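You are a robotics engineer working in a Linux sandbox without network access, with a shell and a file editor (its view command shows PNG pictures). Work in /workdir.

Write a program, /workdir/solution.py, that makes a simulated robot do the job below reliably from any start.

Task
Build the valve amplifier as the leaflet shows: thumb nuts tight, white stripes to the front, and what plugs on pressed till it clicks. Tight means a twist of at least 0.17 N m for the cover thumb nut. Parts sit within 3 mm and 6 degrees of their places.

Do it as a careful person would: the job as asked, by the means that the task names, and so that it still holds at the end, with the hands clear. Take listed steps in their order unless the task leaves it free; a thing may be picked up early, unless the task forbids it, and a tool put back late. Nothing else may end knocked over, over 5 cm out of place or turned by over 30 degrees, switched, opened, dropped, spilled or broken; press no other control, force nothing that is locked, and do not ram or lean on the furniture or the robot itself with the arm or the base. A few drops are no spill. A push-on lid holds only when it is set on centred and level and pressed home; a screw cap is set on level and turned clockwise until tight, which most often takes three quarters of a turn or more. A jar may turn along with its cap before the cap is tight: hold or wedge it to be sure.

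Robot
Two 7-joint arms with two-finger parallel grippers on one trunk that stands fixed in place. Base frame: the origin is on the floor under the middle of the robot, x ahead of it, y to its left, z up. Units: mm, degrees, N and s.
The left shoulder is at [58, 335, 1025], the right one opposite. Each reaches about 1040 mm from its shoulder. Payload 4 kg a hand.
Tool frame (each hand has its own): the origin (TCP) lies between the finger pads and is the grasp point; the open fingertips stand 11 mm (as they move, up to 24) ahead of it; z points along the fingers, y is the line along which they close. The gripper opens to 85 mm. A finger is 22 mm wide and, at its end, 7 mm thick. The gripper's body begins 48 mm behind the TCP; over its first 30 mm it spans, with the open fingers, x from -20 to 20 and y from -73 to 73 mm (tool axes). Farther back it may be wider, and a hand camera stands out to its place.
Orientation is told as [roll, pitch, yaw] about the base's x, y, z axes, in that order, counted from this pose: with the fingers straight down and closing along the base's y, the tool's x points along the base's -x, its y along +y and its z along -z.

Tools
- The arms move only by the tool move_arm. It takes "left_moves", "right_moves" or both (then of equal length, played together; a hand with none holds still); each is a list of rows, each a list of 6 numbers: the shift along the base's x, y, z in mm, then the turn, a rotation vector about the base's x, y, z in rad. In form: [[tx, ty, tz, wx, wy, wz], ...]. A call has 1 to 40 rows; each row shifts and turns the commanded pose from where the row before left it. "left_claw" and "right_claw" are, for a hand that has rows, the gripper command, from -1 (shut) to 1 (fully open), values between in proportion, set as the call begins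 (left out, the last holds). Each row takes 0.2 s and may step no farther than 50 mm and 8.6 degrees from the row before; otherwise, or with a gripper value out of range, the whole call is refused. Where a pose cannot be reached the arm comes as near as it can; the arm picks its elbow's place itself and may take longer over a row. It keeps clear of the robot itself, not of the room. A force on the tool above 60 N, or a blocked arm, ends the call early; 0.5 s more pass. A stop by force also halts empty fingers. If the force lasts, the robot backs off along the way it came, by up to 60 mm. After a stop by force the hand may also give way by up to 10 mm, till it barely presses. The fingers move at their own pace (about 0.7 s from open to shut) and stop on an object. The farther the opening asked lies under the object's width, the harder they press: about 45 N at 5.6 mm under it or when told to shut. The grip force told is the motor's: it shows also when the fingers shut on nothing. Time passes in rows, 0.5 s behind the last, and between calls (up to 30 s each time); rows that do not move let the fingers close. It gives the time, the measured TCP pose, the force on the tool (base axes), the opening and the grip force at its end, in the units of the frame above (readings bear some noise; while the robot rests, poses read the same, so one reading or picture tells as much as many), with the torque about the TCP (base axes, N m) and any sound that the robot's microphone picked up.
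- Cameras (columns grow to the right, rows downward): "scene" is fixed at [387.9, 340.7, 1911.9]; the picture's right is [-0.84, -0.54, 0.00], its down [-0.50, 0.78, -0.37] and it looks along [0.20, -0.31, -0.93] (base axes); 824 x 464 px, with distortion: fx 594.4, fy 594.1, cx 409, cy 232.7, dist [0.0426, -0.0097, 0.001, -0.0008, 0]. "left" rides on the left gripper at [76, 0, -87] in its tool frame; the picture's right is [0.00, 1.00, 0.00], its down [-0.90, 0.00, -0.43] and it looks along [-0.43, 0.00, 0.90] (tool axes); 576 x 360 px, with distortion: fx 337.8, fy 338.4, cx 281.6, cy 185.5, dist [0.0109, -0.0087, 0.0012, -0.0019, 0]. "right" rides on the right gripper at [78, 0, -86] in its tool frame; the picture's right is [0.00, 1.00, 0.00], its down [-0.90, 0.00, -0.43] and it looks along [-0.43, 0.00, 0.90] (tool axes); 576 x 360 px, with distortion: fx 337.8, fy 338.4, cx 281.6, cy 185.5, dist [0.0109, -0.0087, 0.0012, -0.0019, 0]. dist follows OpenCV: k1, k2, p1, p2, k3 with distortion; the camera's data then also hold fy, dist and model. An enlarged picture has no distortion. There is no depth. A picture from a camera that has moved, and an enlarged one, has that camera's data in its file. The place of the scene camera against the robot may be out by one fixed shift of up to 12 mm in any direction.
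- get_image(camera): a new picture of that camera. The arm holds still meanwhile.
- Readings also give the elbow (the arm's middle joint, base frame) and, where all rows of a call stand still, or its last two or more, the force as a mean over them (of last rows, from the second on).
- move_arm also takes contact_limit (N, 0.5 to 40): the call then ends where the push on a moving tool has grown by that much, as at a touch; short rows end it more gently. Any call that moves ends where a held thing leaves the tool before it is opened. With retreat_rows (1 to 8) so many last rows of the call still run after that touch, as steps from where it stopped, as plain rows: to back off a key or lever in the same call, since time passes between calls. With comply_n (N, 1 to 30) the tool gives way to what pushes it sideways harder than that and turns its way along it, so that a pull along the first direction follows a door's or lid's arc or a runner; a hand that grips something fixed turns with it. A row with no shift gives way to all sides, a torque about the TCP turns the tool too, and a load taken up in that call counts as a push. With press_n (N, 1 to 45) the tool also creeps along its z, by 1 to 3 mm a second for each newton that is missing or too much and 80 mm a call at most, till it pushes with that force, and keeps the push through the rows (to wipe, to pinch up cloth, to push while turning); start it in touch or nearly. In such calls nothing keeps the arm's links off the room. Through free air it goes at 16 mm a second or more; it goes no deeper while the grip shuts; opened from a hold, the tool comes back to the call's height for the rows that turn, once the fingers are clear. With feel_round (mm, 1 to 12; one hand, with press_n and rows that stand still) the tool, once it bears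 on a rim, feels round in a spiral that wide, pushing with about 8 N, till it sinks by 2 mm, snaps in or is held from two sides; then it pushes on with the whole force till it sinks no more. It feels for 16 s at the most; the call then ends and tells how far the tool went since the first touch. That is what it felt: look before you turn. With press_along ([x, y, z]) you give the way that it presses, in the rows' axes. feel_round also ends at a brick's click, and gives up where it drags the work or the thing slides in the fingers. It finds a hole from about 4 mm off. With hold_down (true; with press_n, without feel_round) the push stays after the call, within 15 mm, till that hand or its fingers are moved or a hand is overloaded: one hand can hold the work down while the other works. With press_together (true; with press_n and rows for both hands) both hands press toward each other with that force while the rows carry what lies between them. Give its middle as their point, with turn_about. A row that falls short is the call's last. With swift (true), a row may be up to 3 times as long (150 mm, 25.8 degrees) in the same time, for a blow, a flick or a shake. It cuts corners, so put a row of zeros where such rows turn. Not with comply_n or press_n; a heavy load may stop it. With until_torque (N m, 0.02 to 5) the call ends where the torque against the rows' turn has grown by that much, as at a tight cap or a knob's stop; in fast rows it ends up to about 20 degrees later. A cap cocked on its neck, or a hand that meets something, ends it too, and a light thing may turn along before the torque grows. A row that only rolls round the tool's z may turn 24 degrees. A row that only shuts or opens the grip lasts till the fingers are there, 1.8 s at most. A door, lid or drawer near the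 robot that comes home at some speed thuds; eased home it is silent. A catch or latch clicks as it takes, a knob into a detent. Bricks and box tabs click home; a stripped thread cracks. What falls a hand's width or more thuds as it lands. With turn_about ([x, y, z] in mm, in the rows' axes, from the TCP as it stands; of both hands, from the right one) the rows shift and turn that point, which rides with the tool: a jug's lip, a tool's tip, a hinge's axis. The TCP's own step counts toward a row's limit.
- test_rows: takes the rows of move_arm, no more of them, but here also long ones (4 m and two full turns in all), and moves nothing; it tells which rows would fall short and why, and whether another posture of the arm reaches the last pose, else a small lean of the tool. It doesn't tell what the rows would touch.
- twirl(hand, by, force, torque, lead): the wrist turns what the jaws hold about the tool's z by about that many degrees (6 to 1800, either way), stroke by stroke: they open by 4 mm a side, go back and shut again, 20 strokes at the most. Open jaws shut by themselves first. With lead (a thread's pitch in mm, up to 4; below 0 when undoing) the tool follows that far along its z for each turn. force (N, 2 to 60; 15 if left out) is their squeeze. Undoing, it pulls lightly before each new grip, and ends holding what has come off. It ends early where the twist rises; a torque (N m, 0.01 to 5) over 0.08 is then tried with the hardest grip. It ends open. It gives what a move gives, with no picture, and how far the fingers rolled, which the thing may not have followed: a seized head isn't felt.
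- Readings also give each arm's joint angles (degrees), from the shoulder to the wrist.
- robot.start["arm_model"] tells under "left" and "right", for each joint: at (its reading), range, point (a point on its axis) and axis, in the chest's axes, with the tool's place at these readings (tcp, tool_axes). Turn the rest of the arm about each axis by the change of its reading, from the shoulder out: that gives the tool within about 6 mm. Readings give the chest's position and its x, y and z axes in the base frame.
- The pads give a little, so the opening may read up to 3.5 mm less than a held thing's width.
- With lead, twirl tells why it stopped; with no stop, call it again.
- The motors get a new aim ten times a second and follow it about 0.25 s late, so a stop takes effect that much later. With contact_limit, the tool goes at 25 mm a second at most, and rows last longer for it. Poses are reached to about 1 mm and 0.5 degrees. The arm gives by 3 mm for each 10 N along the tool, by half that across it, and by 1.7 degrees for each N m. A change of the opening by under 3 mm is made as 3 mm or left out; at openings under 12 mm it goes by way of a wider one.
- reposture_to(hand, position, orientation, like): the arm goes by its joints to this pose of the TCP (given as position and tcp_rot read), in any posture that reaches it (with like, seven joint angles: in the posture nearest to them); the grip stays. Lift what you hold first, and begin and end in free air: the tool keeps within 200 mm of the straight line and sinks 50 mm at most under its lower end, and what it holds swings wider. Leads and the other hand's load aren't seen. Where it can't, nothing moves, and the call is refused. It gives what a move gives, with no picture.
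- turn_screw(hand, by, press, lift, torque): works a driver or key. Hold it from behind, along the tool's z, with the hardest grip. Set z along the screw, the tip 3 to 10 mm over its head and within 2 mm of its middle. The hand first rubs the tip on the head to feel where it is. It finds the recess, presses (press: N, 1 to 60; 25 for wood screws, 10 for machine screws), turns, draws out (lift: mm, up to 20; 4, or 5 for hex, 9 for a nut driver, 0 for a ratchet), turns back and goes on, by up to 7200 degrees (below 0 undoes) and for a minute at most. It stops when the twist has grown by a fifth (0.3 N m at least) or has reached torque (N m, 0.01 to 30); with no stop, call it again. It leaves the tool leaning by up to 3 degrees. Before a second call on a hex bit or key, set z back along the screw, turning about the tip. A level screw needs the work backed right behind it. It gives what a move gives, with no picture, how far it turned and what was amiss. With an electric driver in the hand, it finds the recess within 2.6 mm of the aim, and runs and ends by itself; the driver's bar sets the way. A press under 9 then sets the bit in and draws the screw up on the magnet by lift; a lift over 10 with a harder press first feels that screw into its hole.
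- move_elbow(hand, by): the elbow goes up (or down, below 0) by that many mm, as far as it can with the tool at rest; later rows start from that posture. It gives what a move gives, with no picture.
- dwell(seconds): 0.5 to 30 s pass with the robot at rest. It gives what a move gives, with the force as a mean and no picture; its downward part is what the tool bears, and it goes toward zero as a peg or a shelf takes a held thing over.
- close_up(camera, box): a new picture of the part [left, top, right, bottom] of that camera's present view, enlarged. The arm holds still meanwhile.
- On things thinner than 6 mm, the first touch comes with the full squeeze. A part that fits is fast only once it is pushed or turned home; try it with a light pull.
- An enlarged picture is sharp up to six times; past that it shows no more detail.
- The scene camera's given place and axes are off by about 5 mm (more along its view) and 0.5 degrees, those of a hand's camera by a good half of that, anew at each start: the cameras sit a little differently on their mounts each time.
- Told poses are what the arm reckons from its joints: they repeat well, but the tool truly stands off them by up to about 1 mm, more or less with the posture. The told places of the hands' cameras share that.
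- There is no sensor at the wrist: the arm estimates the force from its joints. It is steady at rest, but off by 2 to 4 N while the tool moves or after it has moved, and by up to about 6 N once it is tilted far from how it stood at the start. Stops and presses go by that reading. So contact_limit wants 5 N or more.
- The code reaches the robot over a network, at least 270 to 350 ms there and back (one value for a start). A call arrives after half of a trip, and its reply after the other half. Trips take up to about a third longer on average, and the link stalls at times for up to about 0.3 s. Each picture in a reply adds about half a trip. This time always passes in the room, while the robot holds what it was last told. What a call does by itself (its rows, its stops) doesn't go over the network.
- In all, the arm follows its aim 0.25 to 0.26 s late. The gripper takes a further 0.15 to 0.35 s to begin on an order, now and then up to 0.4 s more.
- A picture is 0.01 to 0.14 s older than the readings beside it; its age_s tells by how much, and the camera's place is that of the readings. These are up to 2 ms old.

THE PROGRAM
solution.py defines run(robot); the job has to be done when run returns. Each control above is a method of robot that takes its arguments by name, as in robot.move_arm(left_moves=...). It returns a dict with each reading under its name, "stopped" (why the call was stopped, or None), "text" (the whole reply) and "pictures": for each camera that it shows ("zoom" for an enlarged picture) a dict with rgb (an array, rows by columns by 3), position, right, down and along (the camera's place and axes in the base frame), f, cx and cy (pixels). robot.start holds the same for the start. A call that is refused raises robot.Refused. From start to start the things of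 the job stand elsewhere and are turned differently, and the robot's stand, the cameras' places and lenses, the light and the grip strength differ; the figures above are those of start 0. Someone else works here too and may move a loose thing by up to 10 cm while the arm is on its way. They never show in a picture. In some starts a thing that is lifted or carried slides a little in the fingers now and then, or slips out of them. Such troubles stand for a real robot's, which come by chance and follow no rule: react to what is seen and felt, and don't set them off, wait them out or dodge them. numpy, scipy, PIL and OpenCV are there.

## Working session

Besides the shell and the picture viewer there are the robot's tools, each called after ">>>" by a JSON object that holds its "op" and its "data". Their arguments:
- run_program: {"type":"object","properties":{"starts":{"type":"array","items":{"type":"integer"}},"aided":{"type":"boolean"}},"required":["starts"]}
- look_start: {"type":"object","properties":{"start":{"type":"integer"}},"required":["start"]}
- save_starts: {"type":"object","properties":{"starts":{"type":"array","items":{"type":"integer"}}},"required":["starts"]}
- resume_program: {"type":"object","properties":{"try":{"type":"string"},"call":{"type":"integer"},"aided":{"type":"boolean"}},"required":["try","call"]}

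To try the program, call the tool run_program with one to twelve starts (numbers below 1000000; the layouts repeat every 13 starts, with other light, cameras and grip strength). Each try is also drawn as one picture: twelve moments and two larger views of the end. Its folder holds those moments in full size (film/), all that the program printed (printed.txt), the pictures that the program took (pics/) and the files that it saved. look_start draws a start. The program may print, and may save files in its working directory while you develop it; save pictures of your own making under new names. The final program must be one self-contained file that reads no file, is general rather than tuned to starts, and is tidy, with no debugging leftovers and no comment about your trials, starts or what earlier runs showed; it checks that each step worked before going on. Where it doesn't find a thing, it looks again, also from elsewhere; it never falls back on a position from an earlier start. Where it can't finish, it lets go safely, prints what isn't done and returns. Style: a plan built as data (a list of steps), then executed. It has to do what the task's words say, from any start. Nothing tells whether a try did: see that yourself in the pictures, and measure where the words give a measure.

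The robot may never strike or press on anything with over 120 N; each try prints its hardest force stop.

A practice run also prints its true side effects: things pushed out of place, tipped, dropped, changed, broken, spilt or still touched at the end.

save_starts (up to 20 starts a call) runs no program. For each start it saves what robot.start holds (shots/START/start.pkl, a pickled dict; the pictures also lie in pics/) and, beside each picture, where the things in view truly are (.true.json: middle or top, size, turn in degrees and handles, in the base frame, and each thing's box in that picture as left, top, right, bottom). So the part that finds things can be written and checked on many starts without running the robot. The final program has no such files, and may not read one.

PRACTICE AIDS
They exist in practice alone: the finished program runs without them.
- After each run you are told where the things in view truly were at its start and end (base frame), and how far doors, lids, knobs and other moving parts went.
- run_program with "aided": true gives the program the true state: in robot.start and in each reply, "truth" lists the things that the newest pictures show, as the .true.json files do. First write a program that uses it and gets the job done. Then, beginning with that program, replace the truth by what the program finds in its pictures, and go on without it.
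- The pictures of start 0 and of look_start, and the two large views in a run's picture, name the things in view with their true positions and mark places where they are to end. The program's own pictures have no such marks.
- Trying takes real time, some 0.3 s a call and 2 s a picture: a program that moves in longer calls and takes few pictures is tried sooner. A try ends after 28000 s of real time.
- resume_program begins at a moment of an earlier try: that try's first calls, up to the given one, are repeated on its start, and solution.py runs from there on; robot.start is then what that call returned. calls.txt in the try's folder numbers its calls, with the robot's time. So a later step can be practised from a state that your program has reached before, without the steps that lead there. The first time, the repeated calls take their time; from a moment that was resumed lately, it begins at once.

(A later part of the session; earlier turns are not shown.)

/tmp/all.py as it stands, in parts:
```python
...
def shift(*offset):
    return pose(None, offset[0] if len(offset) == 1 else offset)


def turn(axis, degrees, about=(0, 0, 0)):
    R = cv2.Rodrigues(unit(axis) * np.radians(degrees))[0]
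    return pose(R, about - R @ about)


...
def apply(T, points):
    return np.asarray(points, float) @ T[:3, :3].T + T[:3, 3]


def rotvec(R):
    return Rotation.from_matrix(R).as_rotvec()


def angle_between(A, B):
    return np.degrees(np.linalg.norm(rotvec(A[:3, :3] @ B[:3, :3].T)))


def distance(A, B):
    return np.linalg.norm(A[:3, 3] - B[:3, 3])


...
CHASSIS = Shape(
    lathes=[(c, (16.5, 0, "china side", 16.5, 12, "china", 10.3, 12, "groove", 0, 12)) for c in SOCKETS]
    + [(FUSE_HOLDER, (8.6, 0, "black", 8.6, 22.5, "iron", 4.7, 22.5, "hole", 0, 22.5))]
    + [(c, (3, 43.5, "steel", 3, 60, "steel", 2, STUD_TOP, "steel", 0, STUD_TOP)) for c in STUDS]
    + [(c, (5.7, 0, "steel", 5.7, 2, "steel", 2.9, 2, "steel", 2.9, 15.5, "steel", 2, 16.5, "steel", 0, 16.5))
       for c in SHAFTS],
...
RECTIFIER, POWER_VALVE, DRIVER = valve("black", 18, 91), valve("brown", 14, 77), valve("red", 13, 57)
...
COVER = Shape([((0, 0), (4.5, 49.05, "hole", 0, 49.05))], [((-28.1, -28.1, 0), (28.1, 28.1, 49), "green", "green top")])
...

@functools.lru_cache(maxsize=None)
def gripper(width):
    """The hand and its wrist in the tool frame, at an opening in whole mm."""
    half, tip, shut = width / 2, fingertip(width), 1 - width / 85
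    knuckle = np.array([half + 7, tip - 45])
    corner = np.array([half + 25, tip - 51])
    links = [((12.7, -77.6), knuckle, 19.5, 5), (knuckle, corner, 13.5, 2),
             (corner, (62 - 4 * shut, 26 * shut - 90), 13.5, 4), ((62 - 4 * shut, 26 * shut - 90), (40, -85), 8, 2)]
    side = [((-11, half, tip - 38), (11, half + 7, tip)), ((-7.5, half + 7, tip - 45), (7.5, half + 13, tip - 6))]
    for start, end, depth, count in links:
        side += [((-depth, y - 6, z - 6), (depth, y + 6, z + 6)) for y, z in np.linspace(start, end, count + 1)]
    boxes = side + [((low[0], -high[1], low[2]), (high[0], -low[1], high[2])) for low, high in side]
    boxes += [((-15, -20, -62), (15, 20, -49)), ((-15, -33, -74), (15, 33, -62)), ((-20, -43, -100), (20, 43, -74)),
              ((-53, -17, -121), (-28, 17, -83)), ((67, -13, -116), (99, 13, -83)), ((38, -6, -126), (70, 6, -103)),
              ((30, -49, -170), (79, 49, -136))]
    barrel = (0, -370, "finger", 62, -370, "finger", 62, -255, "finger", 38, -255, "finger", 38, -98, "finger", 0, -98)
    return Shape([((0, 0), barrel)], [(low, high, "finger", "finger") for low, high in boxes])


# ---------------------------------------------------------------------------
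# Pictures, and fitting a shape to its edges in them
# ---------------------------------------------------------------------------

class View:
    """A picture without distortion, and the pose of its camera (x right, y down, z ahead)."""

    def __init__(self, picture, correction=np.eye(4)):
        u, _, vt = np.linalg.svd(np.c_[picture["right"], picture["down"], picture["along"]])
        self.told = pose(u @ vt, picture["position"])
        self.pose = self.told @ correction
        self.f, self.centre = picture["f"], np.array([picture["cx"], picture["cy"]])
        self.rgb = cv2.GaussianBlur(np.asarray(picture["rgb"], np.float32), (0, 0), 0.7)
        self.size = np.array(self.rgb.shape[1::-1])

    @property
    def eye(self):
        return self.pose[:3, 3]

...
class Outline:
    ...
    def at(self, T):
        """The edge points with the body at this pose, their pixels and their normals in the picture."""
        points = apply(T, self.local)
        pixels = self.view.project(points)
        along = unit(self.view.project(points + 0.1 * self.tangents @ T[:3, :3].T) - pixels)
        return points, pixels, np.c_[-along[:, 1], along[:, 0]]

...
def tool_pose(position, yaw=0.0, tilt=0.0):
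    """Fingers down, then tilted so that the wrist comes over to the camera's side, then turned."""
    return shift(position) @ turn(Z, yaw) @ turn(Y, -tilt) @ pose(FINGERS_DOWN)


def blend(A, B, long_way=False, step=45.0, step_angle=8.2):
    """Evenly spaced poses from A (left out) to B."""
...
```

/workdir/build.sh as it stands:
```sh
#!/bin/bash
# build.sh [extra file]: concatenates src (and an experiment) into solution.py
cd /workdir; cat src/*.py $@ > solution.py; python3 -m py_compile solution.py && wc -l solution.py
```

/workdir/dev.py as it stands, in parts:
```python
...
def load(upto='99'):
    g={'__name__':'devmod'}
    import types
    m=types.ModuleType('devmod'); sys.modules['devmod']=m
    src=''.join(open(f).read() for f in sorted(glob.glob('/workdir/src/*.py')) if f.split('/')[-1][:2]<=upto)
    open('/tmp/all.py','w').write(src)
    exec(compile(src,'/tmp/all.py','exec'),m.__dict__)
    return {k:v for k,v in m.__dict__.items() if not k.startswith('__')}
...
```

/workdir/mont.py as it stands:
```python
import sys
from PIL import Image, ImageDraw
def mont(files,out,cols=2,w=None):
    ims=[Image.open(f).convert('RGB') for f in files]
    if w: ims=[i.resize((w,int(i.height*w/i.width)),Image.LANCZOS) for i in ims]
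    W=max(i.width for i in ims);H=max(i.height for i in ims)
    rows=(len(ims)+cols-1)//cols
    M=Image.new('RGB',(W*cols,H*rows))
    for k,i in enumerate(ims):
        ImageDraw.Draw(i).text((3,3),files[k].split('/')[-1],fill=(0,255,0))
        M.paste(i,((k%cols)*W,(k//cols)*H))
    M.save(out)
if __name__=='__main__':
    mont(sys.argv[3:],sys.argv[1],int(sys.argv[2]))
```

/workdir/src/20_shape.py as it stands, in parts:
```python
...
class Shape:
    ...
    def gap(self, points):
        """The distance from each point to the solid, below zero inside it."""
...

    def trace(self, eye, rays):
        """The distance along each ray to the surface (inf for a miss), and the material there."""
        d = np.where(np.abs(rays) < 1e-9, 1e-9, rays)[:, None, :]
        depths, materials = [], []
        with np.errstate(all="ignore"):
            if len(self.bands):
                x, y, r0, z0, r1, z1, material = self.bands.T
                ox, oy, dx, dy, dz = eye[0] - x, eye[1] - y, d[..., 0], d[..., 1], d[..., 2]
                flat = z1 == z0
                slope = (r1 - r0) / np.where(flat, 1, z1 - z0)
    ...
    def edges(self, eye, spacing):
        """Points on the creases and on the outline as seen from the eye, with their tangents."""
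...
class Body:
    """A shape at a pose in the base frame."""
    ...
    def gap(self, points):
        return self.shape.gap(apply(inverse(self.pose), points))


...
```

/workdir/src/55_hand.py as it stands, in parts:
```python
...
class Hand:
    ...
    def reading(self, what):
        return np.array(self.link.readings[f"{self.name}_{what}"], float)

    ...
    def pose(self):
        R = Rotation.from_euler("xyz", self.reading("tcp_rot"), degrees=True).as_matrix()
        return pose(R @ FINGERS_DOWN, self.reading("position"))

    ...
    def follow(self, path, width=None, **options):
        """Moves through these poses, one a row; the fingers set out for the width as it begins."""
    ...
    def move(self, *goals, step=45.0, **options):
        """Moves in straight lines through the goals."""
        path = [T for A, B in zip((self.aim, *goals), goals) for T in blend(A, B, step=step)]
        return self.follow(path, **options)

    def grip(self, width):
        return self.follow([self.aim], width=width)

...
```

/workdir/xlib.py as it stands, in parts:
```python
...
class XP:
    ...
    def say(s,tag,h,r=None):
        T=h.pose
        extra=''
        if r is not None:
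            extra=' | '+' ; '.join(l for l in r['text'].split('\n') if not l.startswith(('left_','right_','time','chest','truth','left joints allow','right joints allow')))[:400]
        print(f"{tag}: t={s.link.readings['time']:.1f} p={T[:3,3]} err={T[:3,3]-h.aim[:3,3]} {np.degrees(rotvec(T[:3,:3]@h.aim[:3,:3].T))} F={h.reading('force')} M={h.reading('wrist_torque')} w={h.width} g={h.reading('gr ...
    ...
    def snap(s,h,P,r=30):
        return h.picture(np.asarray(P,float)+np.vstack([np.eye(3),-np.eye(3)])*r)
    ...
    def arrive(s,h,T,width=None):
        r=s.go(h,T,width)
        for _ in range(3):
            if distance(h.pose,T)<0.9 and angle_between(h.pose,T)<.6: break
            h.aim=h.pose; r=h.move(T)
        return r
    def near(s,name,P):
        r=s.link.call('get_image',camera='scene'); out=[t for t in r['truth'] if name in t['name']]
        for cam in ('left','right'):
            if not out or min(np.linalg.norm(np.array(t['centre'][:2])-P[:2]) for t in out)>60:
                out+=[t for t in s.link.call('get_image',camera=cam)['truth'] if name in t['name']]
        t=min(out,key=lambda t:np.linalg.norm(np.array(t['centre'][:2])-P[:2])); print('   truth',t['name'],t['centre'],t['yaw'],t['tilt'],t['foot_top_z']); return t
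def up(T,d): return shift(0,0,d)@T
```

View /workdir/view/m.png

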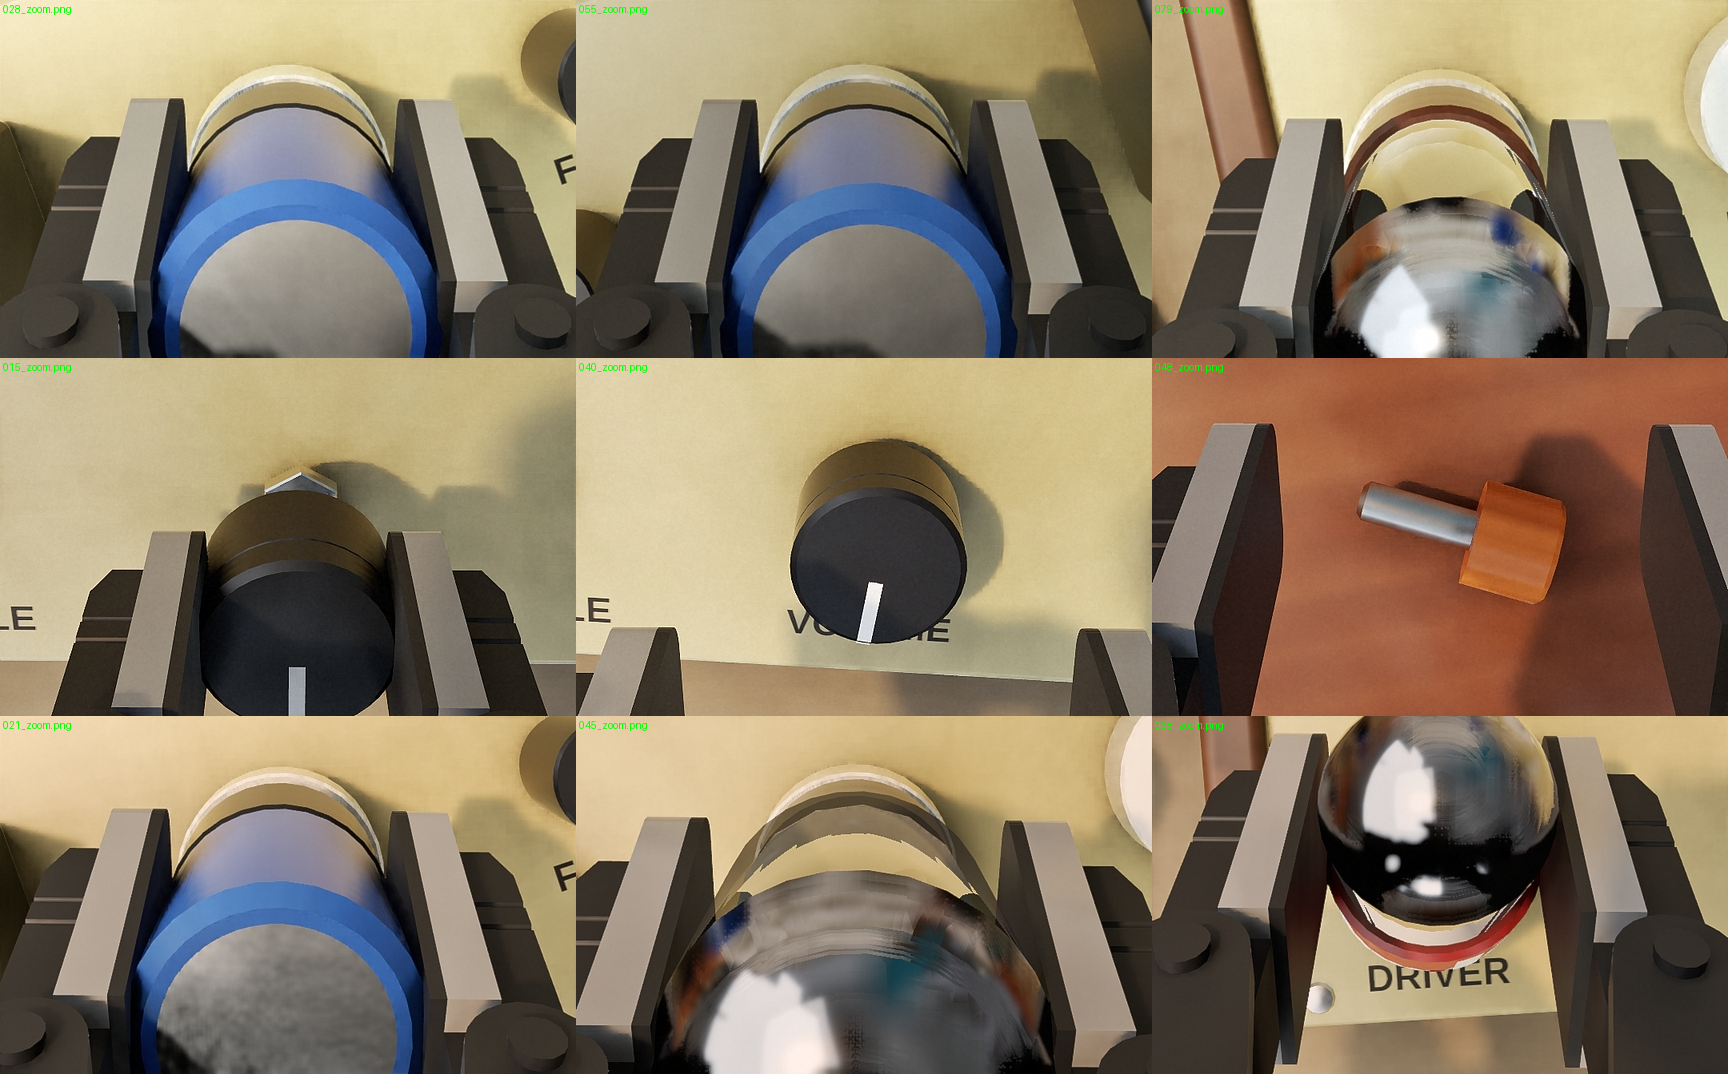

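```bash
cd /workdir
tail -8 runs/012_start1/calls.txt; grep -n "" runs/012_start1/printed.txt | tail -32 | head -3 | cut -c1-200
cat > e5.py <<'EOF'
def run(robot):
    x=XP(robot,1); h=x.H['right']
    c=np.array([762,-138,860.])
    P=tool_pose(c+[0,0,7],196+65,-22)@shift(0,0,-23.5)
    x.say('start',h)
    h.grip(40); x.arrive(h,up(P,1.0)); x.near('transformer',c[:2])
    def snd(r): return [l for l in r['text'].split('\n') if 'heard' in l or 'stopped' in l]
    for k in range(3):
        A=h.aim; h.follow([A],width=0); x.say('gripped',h)
        for i in range(1,17):
            r=h.follow([turn(Z,-8*i,c)@A]); print(k,i,h.reading('wrist_torque'),h.reading('force'),round(np.degrees(rotvec(h.pose[:3,:3]@h.aim[:3,:3].T))[2],1),h.width,snd(r))
            if i%4==0: x.near('nut',c[:2])
        B=h.aim; h.follow([B]+[turn(Z,128*i/6,c)@B for i in range(1,7)],width=40,swift=True)
        x.near('nut',c[:2]); x.near('transformer',c[:2])
    h.move(shift(-30,0,50)@h.aim); x.snap(h,c,40)
EOF
./build.sh xlib.py e5.py
```

```text
60 164.9 s get_image
61 169.4 s move_arm
62 174.3 s move_arm
63 178.6 s move_arm
64 182.8 s move_arm
65 183.2 s get_image
66 183.8 s get_image
67 185.4 s move_arm
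31:   truth cover thumb nut [762.0, -138.0, 868.0] 40.0 0 [861.0, 875.0]
32:turn: t=169.4 p=[ 756.8 -133.3  887.8] err=[ 0.58 -1.94 -1.94] [ 0.24 -0.28 -0.25] F=[ 0.2 -3.7 -0.2] M=[-0.12 -0.17  0.14] w=24.1 g=52.9 | 
33:turn: t=178.6 p=[ 756.5 -132.9  887.7] err=[ 0.28 -1.54 -1.68] [ 0.32 -0.22 -0.25] F=[-3.7 -2.8 -0.7] M=[-0.36 -0.31  0.  ] w=24.1 g=52.4 | 
725 solution.py
```

>>> {"op": "resume_program", "data": {"try": "012_start1", "call": 66, "aided": true}}

```text
start 1: the program crashed; ended at 184 s after 0 calls; force stops 0; side effects: none; picture: runs/013_start1/film.png
truly, at the start (base frame, mm): amplifier chassis middle [700.0, -20.0, 816.0], turned -90.0 degrees; transformer cover middle [745.0, -277.0, 785.0], turned -58.0 degrees; transformer cover middle [784.0, -387.0, 785.0], turned -73.0 degrees; rectifier valve middle [735.0, 335.0, 815.0], turned -65.0 degrees; power valve middle [575.0, 265.0, 808.0], turned -120.0 degrees; power valve middle [655.0, 335.0, 808.0], turned -80.0 degrees; power valve middle [655.0, 195.0, 808.0], turned -50.0 degrees; power valve middle [735.0, 265.0, 808.0], turned -105.0 degrees; driver valve middle [575.0, 195.0, 798.0], turned -125.0 degrees; driver valve middle [655.0, 265.0, 798.0], turned -70.0 degrees; filter capacitor middle [735.0, 195.0, 799.0], turned -60.0 degrees; filter capacitor middle [575.0, 335.0, 799.0], turned -115.0 degrees; cover thumb nut middle [690.0, -235.0, 768.0], turned -90.0 degrees; cover thumb nut middle [690.0, -303.0, 768.0], turned -90.0 degrees; fuse carrier middle [813.0, -491.0, 759.0], turned 154.0 degrees; pointer knob middle [539.0, -320.0, 770.0], turned -92.0 degrees
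truly, at the end (base frame, mm): amplifier chassis middle [700.0, -20.0, 816.0], turned -90.0 degrees; transformer cover middle [761.0, -140.0, 835.0], turned -90.0 degrees; transformer cover middle [784.0, -387.0, 785.0], turned -73.0 degrees; rectifier valve middle [735.0, 335.0, 815.0], turned -65.0 degrees; power valve middle [575.0, 265.0, 808.0], turned -120.0 degrees; power valve middle [655.0, 335.0, 808.0], turned -80.0 degrees; power valve middle [655.0, 195.0, 808.0], turned -50.0 degrees; power valve middle [735.0, 265.0, 808.0], turned -105.0 degrees; driver valve middle [575.0, 195.0, 798.0], turned -125.0 degrees; driver valve middle [655.0, 265.0, 798.0], turned -70.0 degrees; filter capacitor middle [735.0, 195.0, 799.0], turned -60.0 degrees; filter capacitor middle [575.0, 335.0, 799.0], turned -115.0 degrees; cover thumb nut middle [762.0, -138.0, 867.0], turned 131.0 degrees; cover thumb nut middle [690.0, -303.0, 768.0], turned -90.0 degrees; fuse carrier middle [813.0, -491.0, 759.0], turned 154.0 degrees; pointer knob middle [539.0, -320.0, 770.0], turned -92.0 degrees
Traceback (most recent call last):
  File "solution.py", line 712, in run
    x=XP(robot,1); h=x.H['right']
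  File "solution.py", line 676, in __init__
    s.link=Link(robot); s.H={n:Hand(s.link,n) for n in ('left','right')}
                               ~~~~^^^^^^^^^^
  File "solution.py", line 613, in __init__
    self.lens = View(start["pictures"][name])
                     ~~~~~~~~~~~~~~~~~^^^^^^
KeyError: 'left'
```

```bash
cd /workdir; d=$(ls -td runs/* | head -1); echo $d; cut -c1-200 $d/printed.txt | head -70
```

```text
runs/013_start1
Traceback (most recent call last):
  File "solution.py", line 712, in run
    x=XP(robot,1); h=x.H['right']
  File "solution.py", line 676, in __init__
    s.link=Link(robot); s.H={n:Hand(s.link,n) for n in ('left','right')}
                               ~~~~^^^^^^^^^^
  File "solution.py", line 613, in __init__
    self.lens = View(start["pictures"][name])
                     ~~~~~~~~~~~~~~~~~^^^^^^
KeyError: 'left'
```

```bash
cd /workdir && sed -i 's|self.lens = View(start\["pictures"\]\[name\])|self.lens = View(link.call("get_image", camera=name)["pictures"][name])|' src/55_hand.py && ./build.sh xlib.py e5.py
```

```text
725 solution.py
```

>>> {"op": "resume_program", "data": {"try": "012_start1", "call": 66, "aided": true}}

```text
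start 1: the program ran to its end; ended at 274 s after 79 calls; force stops 0; side effects: none; picture: runs/014_start1/film.png
truly, at the start (base frame, mm): amplifier chassis middle [700.0, -20.0, 816.0], turned -90.0 degrees; transformer cover middle [745.0, -277.0, 785.0], turned -58.0 degrees; transformer cover middle [784.0, -387.0, 785.0], turned -73.0 degrees; rectifier valve middle [735.0, 335.0, 815.0], turned -65.0 degrees; power valve middle [575.0, 265.0, 808.0], turned -120.0 degrees; power valve middle [655.0, 335.0, 808.0], turned -80.0 degrees; power valve middle [655.0, 195.0, 808.0], turned -50.0 degrees; power valve middle [735.0, 265.0, 808.0], turned -105.0 degrees; driver valve middle [575.0, 195.0, 798.0], turned -125.0 degrees; driver valve middle [655.0, 265.0, 798.0], turned -70.0 degrees; filter capacitor middle [735.0, 195.0, 799.0], turned -60.0 degrees; filter capacitor middle [575.0, 335.0, 799.0], turned -115.0 degrees; cover thumb nut middle [690.0, -235.0, 768.0], turned -90.0 degrees; cover thumb nut middle [690.0, -303.0, 768.0], turned -90.0 degrees; fuse carrier middle [813.0, -491.0, 759.0], turned 154.0 degrees; pointer knob middle [539.0, -320.0, 770.0], turned -92.0 degrees
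truly, at the end (base frame, mm): amplifier chassis middle [700.0, -20.0, 816.0], turned -90.0 degrees; transformer cover middle [761.0, -139.0, 835.0], turned -90.0 degrees; rectifier valve middle [735.0, 335.0, 815.0], turned -65.0 degrees; power valve middle [575.0, 265.0, 808.0], turned -120.0 degrees; power valve middle [655.0, 335.0, 808.0], turned -80.0 degrees; power valve middle [655.0, 195.0, 808.0], turned -50.0 degrees; power valve middle [735.0, 265.0, 808.0], turned -105.0 degrees; driver valve middle [575.0, 195.0, 798.0], turned -125.0 degrees; driver valve middle [655.0, 265.0, 798.0], turned -70.0 degrees; filter capacitor middle [735.0, 195.0, 799.0], turned -60.0 degrees; filter capacitor middle [575.0, 335.0, 799.0], turned -115.0 degrees; cover thumb nut middle [762.0, -138.0, 867.0], turned -70.0 degrees; cover thumb nut middle [690.0, -303.0, 768.0], turned -90.0 degrees; fuse carrier middle [813.0, -491.0, 759.0], turned 154.0 degrees; pointer knob middle [539.0, -320.0, 770.0], turned -92.0 degrees; pointer knob middle [611.0, -286.0, 770.0], turned 95.0 degrees
] 0.8 24.5 []
   truth cover thumb nut [762.0, -138.0, 867.0] -38.0 0 [860.0, 874.0]
1 5 [-0.41 -0.25  0.5 ] [0.1 0.6 0.6] 1.1 24.5 []
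1 6 [-0.08 -0.19  0.64] [ 0.1  1.1 -0.9] 1.2 24.5 []
1 7 [ 0.15 -0.29  0.69] [ 1.7 -1.3 -1.8] 1.3 24.5 []
1 8 [-0.37  0.    0.6 ] [ 1.4 -1.7 -0.2] 0.9 25.5 []
   truth cover thumb nut [762.0, -138.0, 867.0] -61.0 0 [860.0, 874.0]
1 9 [-0.03 -0.16  0.44] [ 1.7 -1.3 -0.9] 1.0 25.8 []
1 10 [-0.08 -0.21  0.19] [ 0.3 -1.3 -0.3] 0.4 25.8 []
1 11 [-0.02 -0.25  0.03] [-0.9 -1.8 -1.1] 0.1 25.2 []
1 12 [ 0.01 -0.18  0.01] [-2.9 -3.3 -0.7] 0.4 24.5 []
   truth cover thumb nut [762.0, -138.0, 867.0] -61.0 0 [860.0, 874.0]
1 13 [-0.51 -0.12  0.71] [-1.  -4.2 -2.1] 1.6 24.8 []
1 14 [-0.26 -0.27  0.46] [-2.2 -3.  -0.9] 1.1 25.5 []
1 15 [-0.26 -0.21  0.51] [-3.1 -3.5 -1. ] 0.9 25.8 []
1 16 [-0.49 -0.18  0.3 ] [-4.3 -1.6  0.6] 0.6 25.8 []
   truth cover thumb nut [762.0, -138.0, 867.0] -64.0 0 [860.0, 874.0]
   truth cover thumb nut [762.0, -138.0, 867.0] -64.0 0 [860.0, 874.0]
   truth transformer cover [761.0, -139.0, 835.0] -90.0 0 [811.0, 860.0]
gripped: t=244.5 p=[ 760.9 -146.1  889.7] err=[ 0.28  0.59 -0.09] [0.44 0.21 0.11] F=[-3.7 -1.2  1.1] M=[ 0.12 -0.29 -0.09] w=25.2 g=53.1
2 1 [ 0.03 -0.32 -0.03] [-3.7  0.5  0.1] 0.4 24.5 []
2 2 [-0.09 -0.08  0.69] [1.8 1.5 0.5] 1.6 24.5 []
2 3 [ 0.29 -0.42  0.55] [-1.6 -1.1 -0.7] 0.9 25.5 []
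2 4 [ 0.09 -0.29  0.47] [-0.5 -0.3 -0.3] 0.9 25.8 []
   truth cover thumb nut [762.0, -138.0, 867.0] -66.0 0 [860.0, 874.0]
2 5 [ 0.03 -0.14  0.22] [-1.5  0.9 -0.2] 0.7 25.8 []
2 6 [ 0.35 -0.25 -0.01] [ 0.   0.3 -0.8] 0.3 25.2 []
2 7 [ 0.25 -0.17  0.28] [ 0.9 -1.5 -1.1] 0.4 24.1 []
2 8 [ 0.21 -0.27  0.73] [-0.6 -2.7 -1.3] 1.3 24.8 []
   truth cover thumb nut [762.0, -138.0, 867.0] -67.0 0 [860.0, 874.0]
2 9 [-0.18 -0.24  0.59] [-0.5 -2.7 -0.6] 1.1 25.5 []
2 10 [-0.43 -0.14  0.44] [ 1.2 -0.4 -0.6] 1.0 25.8 []
2 11 [-0.24 -0.08  0.17] [-0.6 -1.6 -0.1] 0.8 25.5 []
2 12 [-0.47 -0.33  0.06] [-0.9 -1.8 -1.4] 0.2 25.2 []
   truth cover thumb nut [762.0, -138.0, 867.0] -68.0 0 [860.0, 874.0]
2 13 [-0.22 -0.14  0.04] [-0.6 -2.6  0.3] 0.6 24.1 []
2 14 [-0.38 -0.16  0.58] [-1.7 -3.  -0.5] 1.2 24.8 []
2 15 [-0.48 -0.08  0.65] [-2.7 -3.9 -1.5] 0.9 25.5 []
2 16 [-0.23 -0.02  0.54] [-3.4 -3.8  0.4] 0.5 25.8 []
   truth cover thumb nut [762.0, -138.0, 867.0] -70.0 0 [860.0, 874.0]
   truth cover thumb nut [762.0, -138.0, 867.0] -70.0 0 [860.0, 874.0]
   truth transformer cover [761.0, -139.0, 835.0] -90.0 0 [811.0, 860.0]
```

```bash
cd /workdir; d=$(ls -td runs/* | head -1); echo $d; cut -c1-200 $d/printed.txt | head -75
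```

```text
runs/014_start1
start: t=183.8 p=[ 760.8 -146.7  887.6] err=[0. 0. 0.] [0. 0. 0.] F=[-1.3 -1.1 -0.3] M=[ 0.03 -0.21  0.03] w=40.1 g=0.1
   truth transformer cover [761.0, -140.0, 835.0] -90.0 0 [811.0, 860.0]
gripped: t=189.4 p=[ 760.8 -146.7  889.7] err=[ 0.18 -0.01 -0.09] [ 0.08 -0.11 -0.04] F=[-1.6 -1.8 -0.2] M=[ 0.16 -0.17 -0.08] w=24.1 g=53.1
0 1 [ 0.02 -0.11 -0.05] [-0.7 -1.1  0.1] 0.1 24.1 []
0 2 [ 0.35 -0.01  0.12] [ 0.3 -1.2 -1.4] 0.0 24.1 []
0 3 [ 0.16 -0.07  0.02] [-0.4 -1.3 -0.7] 0.0 24.1 []
0 4 [ 0.15 -0.2  -0.09] [-1.6 -0.2 -0.8] 0.3 24.1 []
   truth cover thumb nut [762.0, -138.0, 867.0] 94.0 0 [860.0, 874.0]
0 5 [ 0.06 -0.09 -0.03] [0.1 0.9 0. ] 0.1 24.1 []
0 6 [ 0.12 -0.38 -0.03] [-1.1 -1.  -0.7] 0.2 24.1 []
0 7 [-0.06 -0.12  0.05] [ 0.7 -0.4 -0.7] 0.1 24.1 []
0 8 [-0.03 -0.07 -0.09] [ 0.1  0.2 -1.3] 0.3 24.1 []
   truth cover thumb nut [762.0, -138.0, 867.0] 62.0 0 [860.0, 874.0]
0 9 [ 0.02 -0.19 -0.05] [ 1.  -0.4 -0.9] 0.1 24.1 []
0 10 [-0.12 -0.03  0.  ] [-1.7 -2.5  0.9] 0.3 24.1 []
0 11 [-0.25 -0.19 -0.12] [-1.6 -0.7 -1.4] 0.2 24.1 []
0 12 [ 0.08 -0.11  0.1 ] [-1.6 -3.7 -0.5] 0.1 24.1 []
   truth cover thumb nut [762.0, -138.0, 867.0] 30.0 0 [860.0, 874.0]
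0 13 [-0.25 -0.02  0.11] [-1.4 -2.6 -1.5] 0.0 24.1 []
0 14 [-0.11  0.08 -0.11] [-1.4 -3.2 -0.5] 0.2 24.1 []
0 15 [-0.29 -0.18 -0.09] [-1.6 -3.3 -1.2] -0.0 24.1 []
0 16 [-0.12 -0.29  0.19] [-2.1 -2.6 -0.7] 0.4 24.1 []
   truth cover thumb nut [762.0, -138.0, 867.0] -2.0 0 [860.0, 874.0]
   truth cover thumb nut [762.0, -138.0, 867.0] -2.0 0 [860.0, 874.0]
   truth transformer cover [761.0, -140.0, 835.0] -90.0 0 [811.0, 860.0]
gripped: t=216.5 p=[ 760.6 -146.7  889.7] err=[-0.02 -0.01 -0.09] [ 0.18 -0.12  0.16] F=[-2.4  0.  -0.3] M=[-0.05 -0.24  0.02] w=24.8 g=52.6
1 1 [ 0.08 -0.13  0.2 ] [-1.   0.   0.2] 0.2 24.5 []
1 2 [ 0.23 -0.4   0.04] [-0.8  0.6 -0.4] 0.6 24.5 []
1 3 [ 0.31 -0.15  0.19] [1.4 1.4 0.1] 0.7 24.5 []
1 4 [ 0.15 -0.1   0.52] [-0.4 -0.5  0.1] 0.8 24.5 []
   truth cover thumb nut [762.0, -138.0, 867.0] -38.0 0 [860.0, 874.0]
1 5 [-0.41 -0.25  0.5 ] [0.1 0.6 0.6] 1.1 24.5 []
1 6 [-0.08 -0.19  0.64] [ 0.1  1.1 -0.9] 1.2 24.5 []
1 7 [ 0.15 -0.29  0.69] [ 1.7 -1.3 -1.8] 1.3 24.5 []
1 8 [-0.37  0.    0.6 ] [ 1.4 -1.7 -0.2] 0.9 25.5 []
   truth cover thumb nut [762.0, -138.0, 867.0] -61.0 0 [860.0, 874.0]
1 9 [-0.03 -0.16  0.44] [ 1.7 -1.3 -0.9] 1.0 25.8 []
1 10 [-0.08 -0.21  0.19] [ 0.3 -1.3 -0.3] 0.4 25.8 []
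1 11 [-0.02 -0.25  0.03] [-0.9 -1.8 -1.1] 0.1 25.2 []
1 12 [ 0.01 -0.18  0.01] [-2.9 -3.3 -0.7] 0.4 24.5 []
   truth cover thumb nut [762.0, -138.0, 867.0] -61.0 0 [860.0, 874.0]
1 13 [-0.51 -0.12  0.71] [-1.  -4.2 -2.1] 1.6 24.8 []
1 14 [-0.26 -0.27  0.46] [-2.2 -3.  -0.9] 1.1 25.5 []
1 15 [-0.26 -0.21  0.51] [-3.1 -3.5 -1. ] 0.9 25.8 []
1 16 [-0.49 -0.18  0.3 ] [-4.3 -1.6  0.6] 0.6 25.8 []
   truth cover thumb nut [762.0, -138.0, 867.0] -64.0 0 [860.0, 874.0]
   truth cover thumb nut [762.0, -138.0, 867.0] -64.0 0 [860.0, 874.0]
   truth transformer cover [761.0, -139.0, 835.0] -90.0 0 [811.0, 860.0]
gripped: t=244.5 p=[ 760.9 -146.1  889.7] err=[ 0.28  0.59 -0.09] [0.44 0.21 0.11] F=[-3.7 -1.2  1.1] M=[ 0.12 -0.29 -0.09] w=25.2 g=53.1
2 1 [ 0.03 -0.32 -0.03] [-3.7  0.5  0.1] 0.4 24.5 []
2 2 [-0.09 -0.08  0.69] [1.8 1.5 0.5] 1.6 24.5 []
2 3 [ 0.29 -0.42  0.55] [-1.6 -1.1 -0.7] 0.9 25.5 []
2 4 [ 0.09 -0.29  0.47] [-0.5 -0.3 -0.3] 0.9 25.8 []
   truth cover thumb nut [762.0, -138.0, 867.0] -66.0 0 [860.0, 874.0]
2 5 [ 0.03 -0.14  0.22] [-1.5  0.9 -0.2] 0.7 25.8 []
2 6 [ 0.35 -0.25 -0.01] [ 0.   0.3 -0.8] 0.3 25.2 []
2 7 [ 0.25 -0.17  0.28] [ 0.9 -1.5 -1.1] 0.4 24.1 []
2 8 [ 0.21 -0.27  0.73] [-0.6 -2.7 -1.3] 1.3 24.8 []
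   truth cover thumb nut [762.0, -138.0, 867.0] -67.0 0 [860.0, 874.0]
2 9 [-0.18 -0.24  0.59] [-0.5 -2.7 -0.6] 1.1 25.5 []
2 10 [-0.43 -0.14  0.44] [ 1.2 -0.4 -0.6] 1.0 25.8 []
2 11 [-0.24 -0.08  0.17] [-0.6 -1.6 -0.1] 0.8 25.5 []
2 12 [-0.47 -0.33  0.06] [-0.9 -1.8 -1.4] 0.2 25.2 []
   truth cover thumb nut [762.0, -138.0, 867.0] -68.0 0 [860.0, 874.0]
2 13 [-0.22 -0.14  0.04] [-0.6 -2.6  0.3] 0.6 24.1 []
2 14 [-0.38 -0.16  0.58] [-1.7 -3.  -0.5] 1.2 24.8 []
2 15 [-0.48 -0.08  0.65] [-2.7 -3.9 -1.5] 0.9 25.5 []
2 16 [-0.23 -0.02  0.54] [-3.4 -3.8  0.4] 0.5 25.8 []
   truth cover thumb nut [762.0, -138.0, 867.0] -70.0 0 [860.0, 874.0]
   truth cover thumb nut [762.0, -138.0, 867.0] -70.0 0 [860.0, 874.0]
   truth transformer cover [761.0, -139.0, 835.0] -90.0 0 [811.0, 860.0]
```

```bash
cd /workdir
python3 mont.py view/m.png 3 shots/{0,2,5}/pics/000_left.png $(ls runs/011_start1/pics/*right.png runs/012_start14/pics/*left.png 2>/dev/null| head -3) ; python3 - <<'EOF'
import pickle,numpy as np
for s in range(13):
    d=pickle.load(open(f'/workdir/shots/{s}/start.pkl','rb'))
    print(s,d['left_position'],d['left_tcp_rot'],d['left_joint angles'][4:],d['right_position'],d['right_tcp_rot'],d['right_joint angles'][4:],d['chest position'])
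print(d['arm_model']['left']['range'])
EOF
```

```text
0 [443.6, 607.7, 1037.6] [0.0, 0.0, 0.0] [-9.3, 78.8, -135.7] [439.7, -319.3, 1106.4] [0.0, -0.1, 0.1] [28.9, 92.9, 148.1] [-0.1, 0.1, 1024.8]
1 [439.8, 134.5, 1061.4] [0.0, 0.0, -0.1] [10.8, 80.3, 142.7] [423.2, -180.5, 1131.6] [0.0, 0.0, -0.1] [11.2, 91.5, 146.5] [-0.1, -0.0, 1024.8]
2 [523.1, 144.7, 1030.7] [0.0, -0.1, -0.1] [16.6, 80.6, 145.3] [498.8, -215.8, 1025.0] [-0.1, -0.1, 0.1] [26.4, 79.8, 142.0] [-0.0, -0.0, 1024.8]
3 [428.7, 166.2, 1113.8] [0.0, 0.0, -0.1] [4.8, 87.8, 151.5] [496.4, -220.0, 1043.8] [0.1, 0.0, 0.0] [28.5, 83.8, 140.6] [-0.1, -0.2, 1025.1]
4 [420.9, 186.4, 1106.9] [-0.1, -0.1, 0.0] [22.9, 90.3, 134.9] [465.7, -280.2, 1036.0] [0.0, 0.0, -0.1] [31.5, 82.4, 141.8] [0.1, 0.1, 1024.8]
5 [510.4, 186.9, 1034.8] [0.0, 0.0, 0.0] [22.4, 81.2, 143.5] [394.0, -237.1, 1128.0] [0.1, -0.1, 0.0] [19.1, 91.9, 143.0] [0.1, -0.1, 1024.7]
6 [416.9, 642.4, 1046.8] [0.0, 0.0, 0.0] [-7.9, 80.3, -131.7] [482.1, -251.5, 1080.4] [0.0, -0.1, -0.1] [28.3, 89.2, 143.3] [-0.0, -0.0, 1024.8]
7 [428.1, 167.9, 1115.8] [0.0, 0.0, -0.1] [11.3, 89.0, 145.4] [417.9, -191.9, 1131.0] [0.0, 0.0, 0.0] [10.7, 91.0, 148.2] [-0.1, -0.1, 1024.9]
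8 [413.1, 202.5, 1096.3] [0.0, -0.1, -0.1] [28.1, 90.7, 130.2] [499.1, -215.7, 1030.9] [0.0, -0.1, -0.1] [29.1, 82.0, 139.6] [-0.1, -0.1, 1024.8]
9 [492.6, 230.8, 1048.8] [0.0, -0.1, 0.1] [19.0, 80.8, 149.8] [432.0, -157.0, 1057.2] [0.0, 0.0, 0.0] [13.5, 79.3, 141.9] [-0.1, 0.1, 1024.9]
10 [443.7, 119.6, 1131.3] [-0.1, -0.2, -0.1] [8.5, 92.8, 144.0] [423.2, -179.5, 1092.1] [-0.1, -0.1, 0.1] [14.2, 85.0, 143.3] [-0.1, -0.1, 1024.6]
11 [418.0, 191.1, 1110.9] [-0.1, 0.0, 0.0] [5.1, 86.7, 153.6] [400.6, -226.1, 1108.3] [-0.1, -0.2, 0.1] [18.0, 88.0, 143.4] [-0.2, 0.1, 1024.9]
12 [297.2, 582.7, 1081.4] [0.0, 0.0, -0.1] [-0.6, 80.3, -132.2] [424.6, -174.2, 1101.1] [0.0, 0.0, -0.1] [12.3, 86.4, 144.5] [0.1, 0.1, 1024.7]
[[-175.0, 175.0], [-126.0, 126.0], [-175.0, 175.0], [2.0, 145.0], [-175.0, 175.0], [-117.0, 117.0], [-175.0, 175.0]]
```

View /workdir/view/m.png

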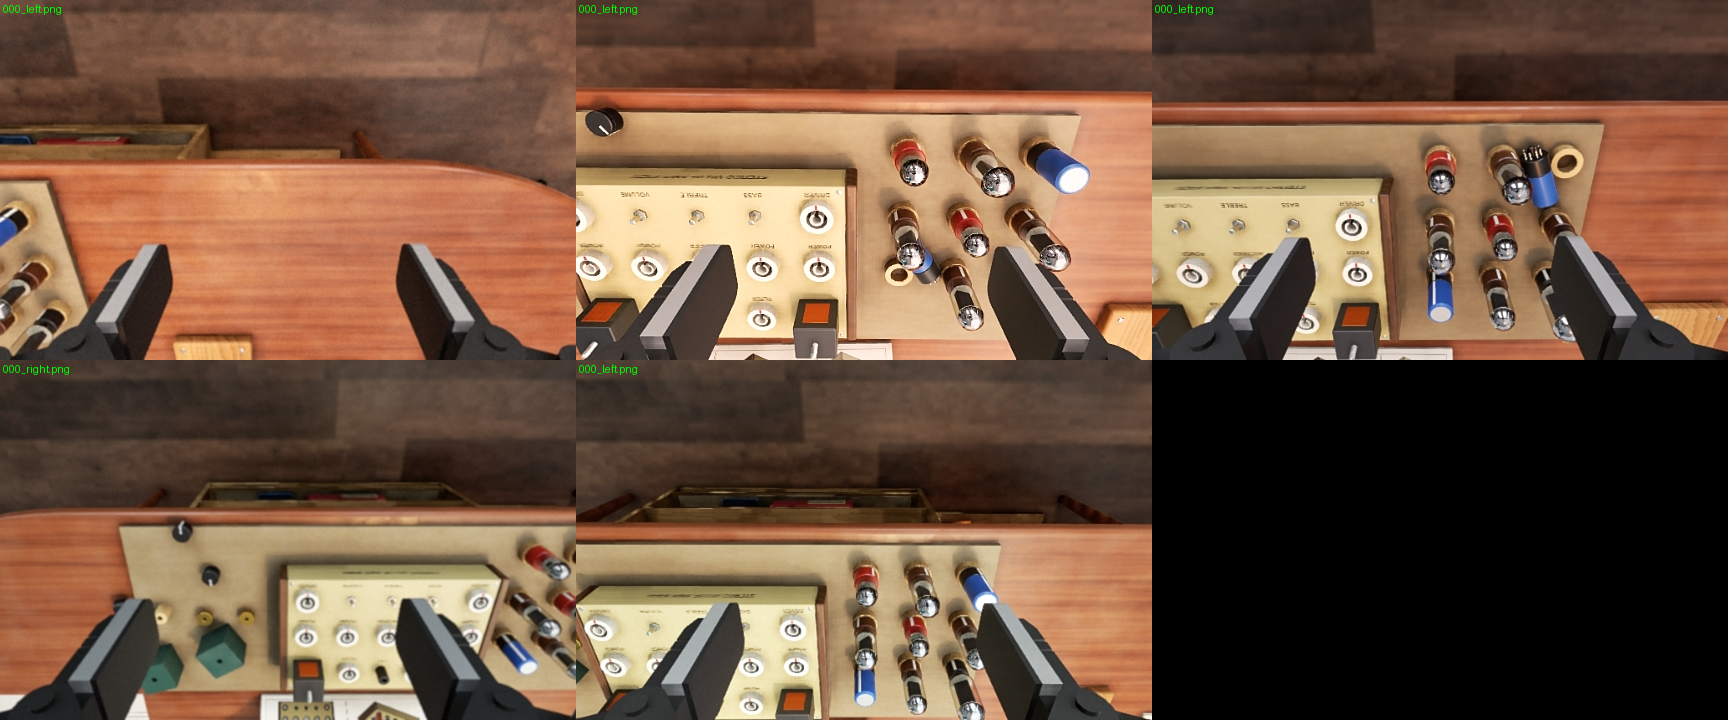

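```bash
cd /workdir && python3 - <<'EOF'
s=open('src/20_shape.py').read()
s=s.replace('''    def trace(self, eye, rays):
        """The distance along each ray''','''    @functools.lru_cache(maxsize=None)
    def skin(self, spacing):
        """Points spread over the surface, with their normals, materials and areas."""
        points, normals, materials, areas = [], [], [], []

        def spread(length, least=1):
            count = max(least, int(round(length / spacing)))
            return (np.arange(count) + 0.5) / count

        for x, y, r0, z0, r1, z1, material in self.bands:
            length = np.hypot(r1 - r0, z1 - z0)
            steps = spread(length)
            for ring, s in enumerate(steps):
                r = r0 + s * (r1 - r0)
                a = 2 * np.pi * spread(2 * np.pi * r, 4) + 2.4 * ring
                points.append(np.c_[x + r * np.cos(a), y + r * np.sin(a), z0 + s * (z1 - z0) + 0 * a])
                normals.append(np.c_[(z1 - z0) * np.cos(a), (z1 - z0) * np.sin(a), r0 - r1 + 0 * a] / length)
                materials.append(np.full(len(a), material))
                areas.append(np.full(len(a), 2 * np.pi * r * length / len(a) / len(steps)))
        for block, axis, end in itertools.product(self.blocks[:len(self.boxes)], range(3), (0, 1)):
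            size = block[3:6] - block[:3]
            grid = np.array(list(itertools.product(*(spread(size[k]) if k != axis else [end] for k in range(3)))))
            points.append(block[:3] + size * grid)
            normals.append(np.tile(np.eye(3)[axis] * (2 * end - 1), (len(grid), 1)))
            materials.append(np.full(len(grid), block[7] if (axis, end) == (2, 1) else block[6]))
            areas.append(np.full(len(grid), size.prod() / size[axis] / len(grid)))
        return np.vstack(points), np.vstack(normals), np.concatenate(materials).astype(int), np.concatenate(areas)

    @functools.lru_cache(maxsize=None)
    def hull(self, spacing):
        """Points on the surface and along its edges, to test for collisions."""
        points = np.vstack([self.skin(spacing)[0], self.edges(self.middle, spacing)[0]])
        points = points[self.gap(points) > -1]
        return points[np.unique(np.round(points / (0.6 * spacing)), axis=0, return_index=True)[1]]

    def trace(self, eye, rays):
        """The distance along each ray''')
open('src/20_shape.py','w').write(s)
EOF
cat > src/52_room.py <<'EOF'


# ---------------------------------------------------------------------------
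# Free room: a height map of what stands on the table, and paths over it
# ---------------------------------------------------------------------------

CELL = 2.0
MAP_CORNER = np.array([300.0, -760.0])
MAP_SIZE = np.array([400, 760])
MAP_PLACES = MAP_CORNER + CELL * np.stack(np.indices(MAP_SIZE), -1)


def cells(points):
    index = np.clip(np.rint((points[..., :2] - MAP_CORNER) / CELL), 0, MAP_SIZE - 1).astype(np.intp)
    return index[..., 0], index[..., 1]


def disc(radius):
    reach = int(radius / CELL)
    return (np.hypot(*(np.indices((2 * reach + 1,) * 2) - reach)) <= radius / CELL).astype(np.uint8)


def carried(poses, points):
    """These tool-frame points at each of the poses."""
    poses = np.asarray(poses, np.float32)
    return points.astype(np.float32) @ poses[:, :3, :3].swapaxes(1, 2) + poses[:, None, :3, 3]


class Terrain:
    def __init__(self, ground, bodies=()):
        self.ground = ground
        self.things = np.zeros(MAP_SIZE, np.float32)
        for body in bodies:
            points = apply(body.pose, body.shape.skin(1.3)[0])
            np.maximum.at(self.things, cells(points), points[:, 2].astype(np.float32))

    @functools.lru_cache(maxsize=None)
    def grown(self, margin):
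        return np.maximum(cv2.dilate(self.things, disc(margin)) + 0.6 * margin, self.ground + 1)

    def depth(self, points, margin):
        """How far each point reaches into the ground, or into the margin around things."""
        return np.maximum(self.grown(margin)[cells(points)] - points[..., 2], 0)

    def arch(self, A, B, load, long_way=False):
        """Rows from A to B, which rise straight up as far as is needed to take the load over everything."""
        line = np.array([A, *blend(A, B, long_way, step=8, step_angle=2.5)])
        need = line[:, 2, 3] + self.depth(carried(line, load) - 10 * Z, 10).max(1)
        need[1:-1] = ndimage.maximum_filter1d(need, 5)[1:-1] if need.max() > line[:, 2, 3].max() else need[1:-1]
        line[:, 2, 3] = upper_hull(need)
        rise = [*blend(A, line[0], step=35), line[0]] if distance(A, line[0]) > 1 else []
        fall = [line[-1], *blend(line[-1], B, step=35)] if distance(B, line[-1]) > 1 else [B]
        return rise + thin_out(line)[:-1] + [line[-1]] * (len(fall) > 1) + fall


def upper_hull(heights):
    """The lowest curve over these heights that has no dip."""
    index = np.arange(len(heights))
    corners = [0]
    while corners[-1] < index[-1]:
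        last = corners[-1]
        corners.append(last + 1 + int(np.argmax((heights[last + 1:] - heights[last]) / (index[last + 1:] - last))))
    return np.interp(index, corners, heights[corners])


def thin_out(line):
    """As few rows as follow this dense line of poses."""
    dense = [line[0]] + [T for A, B in zip(line, line[1:]) for T in blend(A, B, step=8, step_angle=1.4)]
    rows, last = [], dense[0]
    for here, after in zip(dense[1:], dense[2:]):
        if distance(last, after) > 47 or angle_between(last, after) > 8.4:
            rows.append(last := here)
    return rows + [dense[-1]]
EOF
cat > t7.py <<'EOF'
from dev import *
G=load(); globals().update(G)
t=time.time(); p=gripper(40).hull(7); print(len(p),time.time()-t); print(len(gripper(40).hull(12)),len(RECTIFIER.hull(6)),len(COVER.hull(6)))
t=time.time(); T=Terrain(np.full(MAP_SIZE,761,np.float32),[Body(CHASSIS,shift(700,-20,811)@turn(Z,-90)),Body(RECTIFIER,shift(655,265,776))]); print(time.time()-t)
t=time.time(); T=Terrain(np.full(MAP_SIZE,761,np.float32),[Body(CHASSIS,shift(700,-20,811)@turn(Z,-90)),Body(RECTIFIER,shift(655,265,776))]); print(time.time()-t)
t=time.time(); r=T.arch(tool_pose((655,335,830),-20,20),tool_pose((655,-260,800),30,0),p); print(time.time()-t); print(np.array([x[:3,3] for x in r]).round())
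EOF
python3 t7.py
```

```text
4774 0.0644066333770752
1698 378 562
0.07556557655334473
0.007119655609130859
0.025754451751708984
[[ 655.  335.  852.]
 [ 655.  335.  852.]
 [ 655.  327.  899.]
 [ 655.  287.  904.]
 [ 655.  248.  905.]
 [ 655.  208.  904.]
 [ 655.  168.  900.]
 [ 655.  129.  895.]
 [ 655.   89.  891.]
 [ 655.   49.  886.]
 [ 655.   10.  882.]
 [ 655.  -30.  877.]
 [ 655.  -70.  873.]
 [ 655. -109.  869.]
 [ 655. -149.  864.]
 [ 655. -189.  860.]
 [ 655. -232.  848.]
 [ 655. -255.  810.]
 [ 655. -260.  800.]]
```

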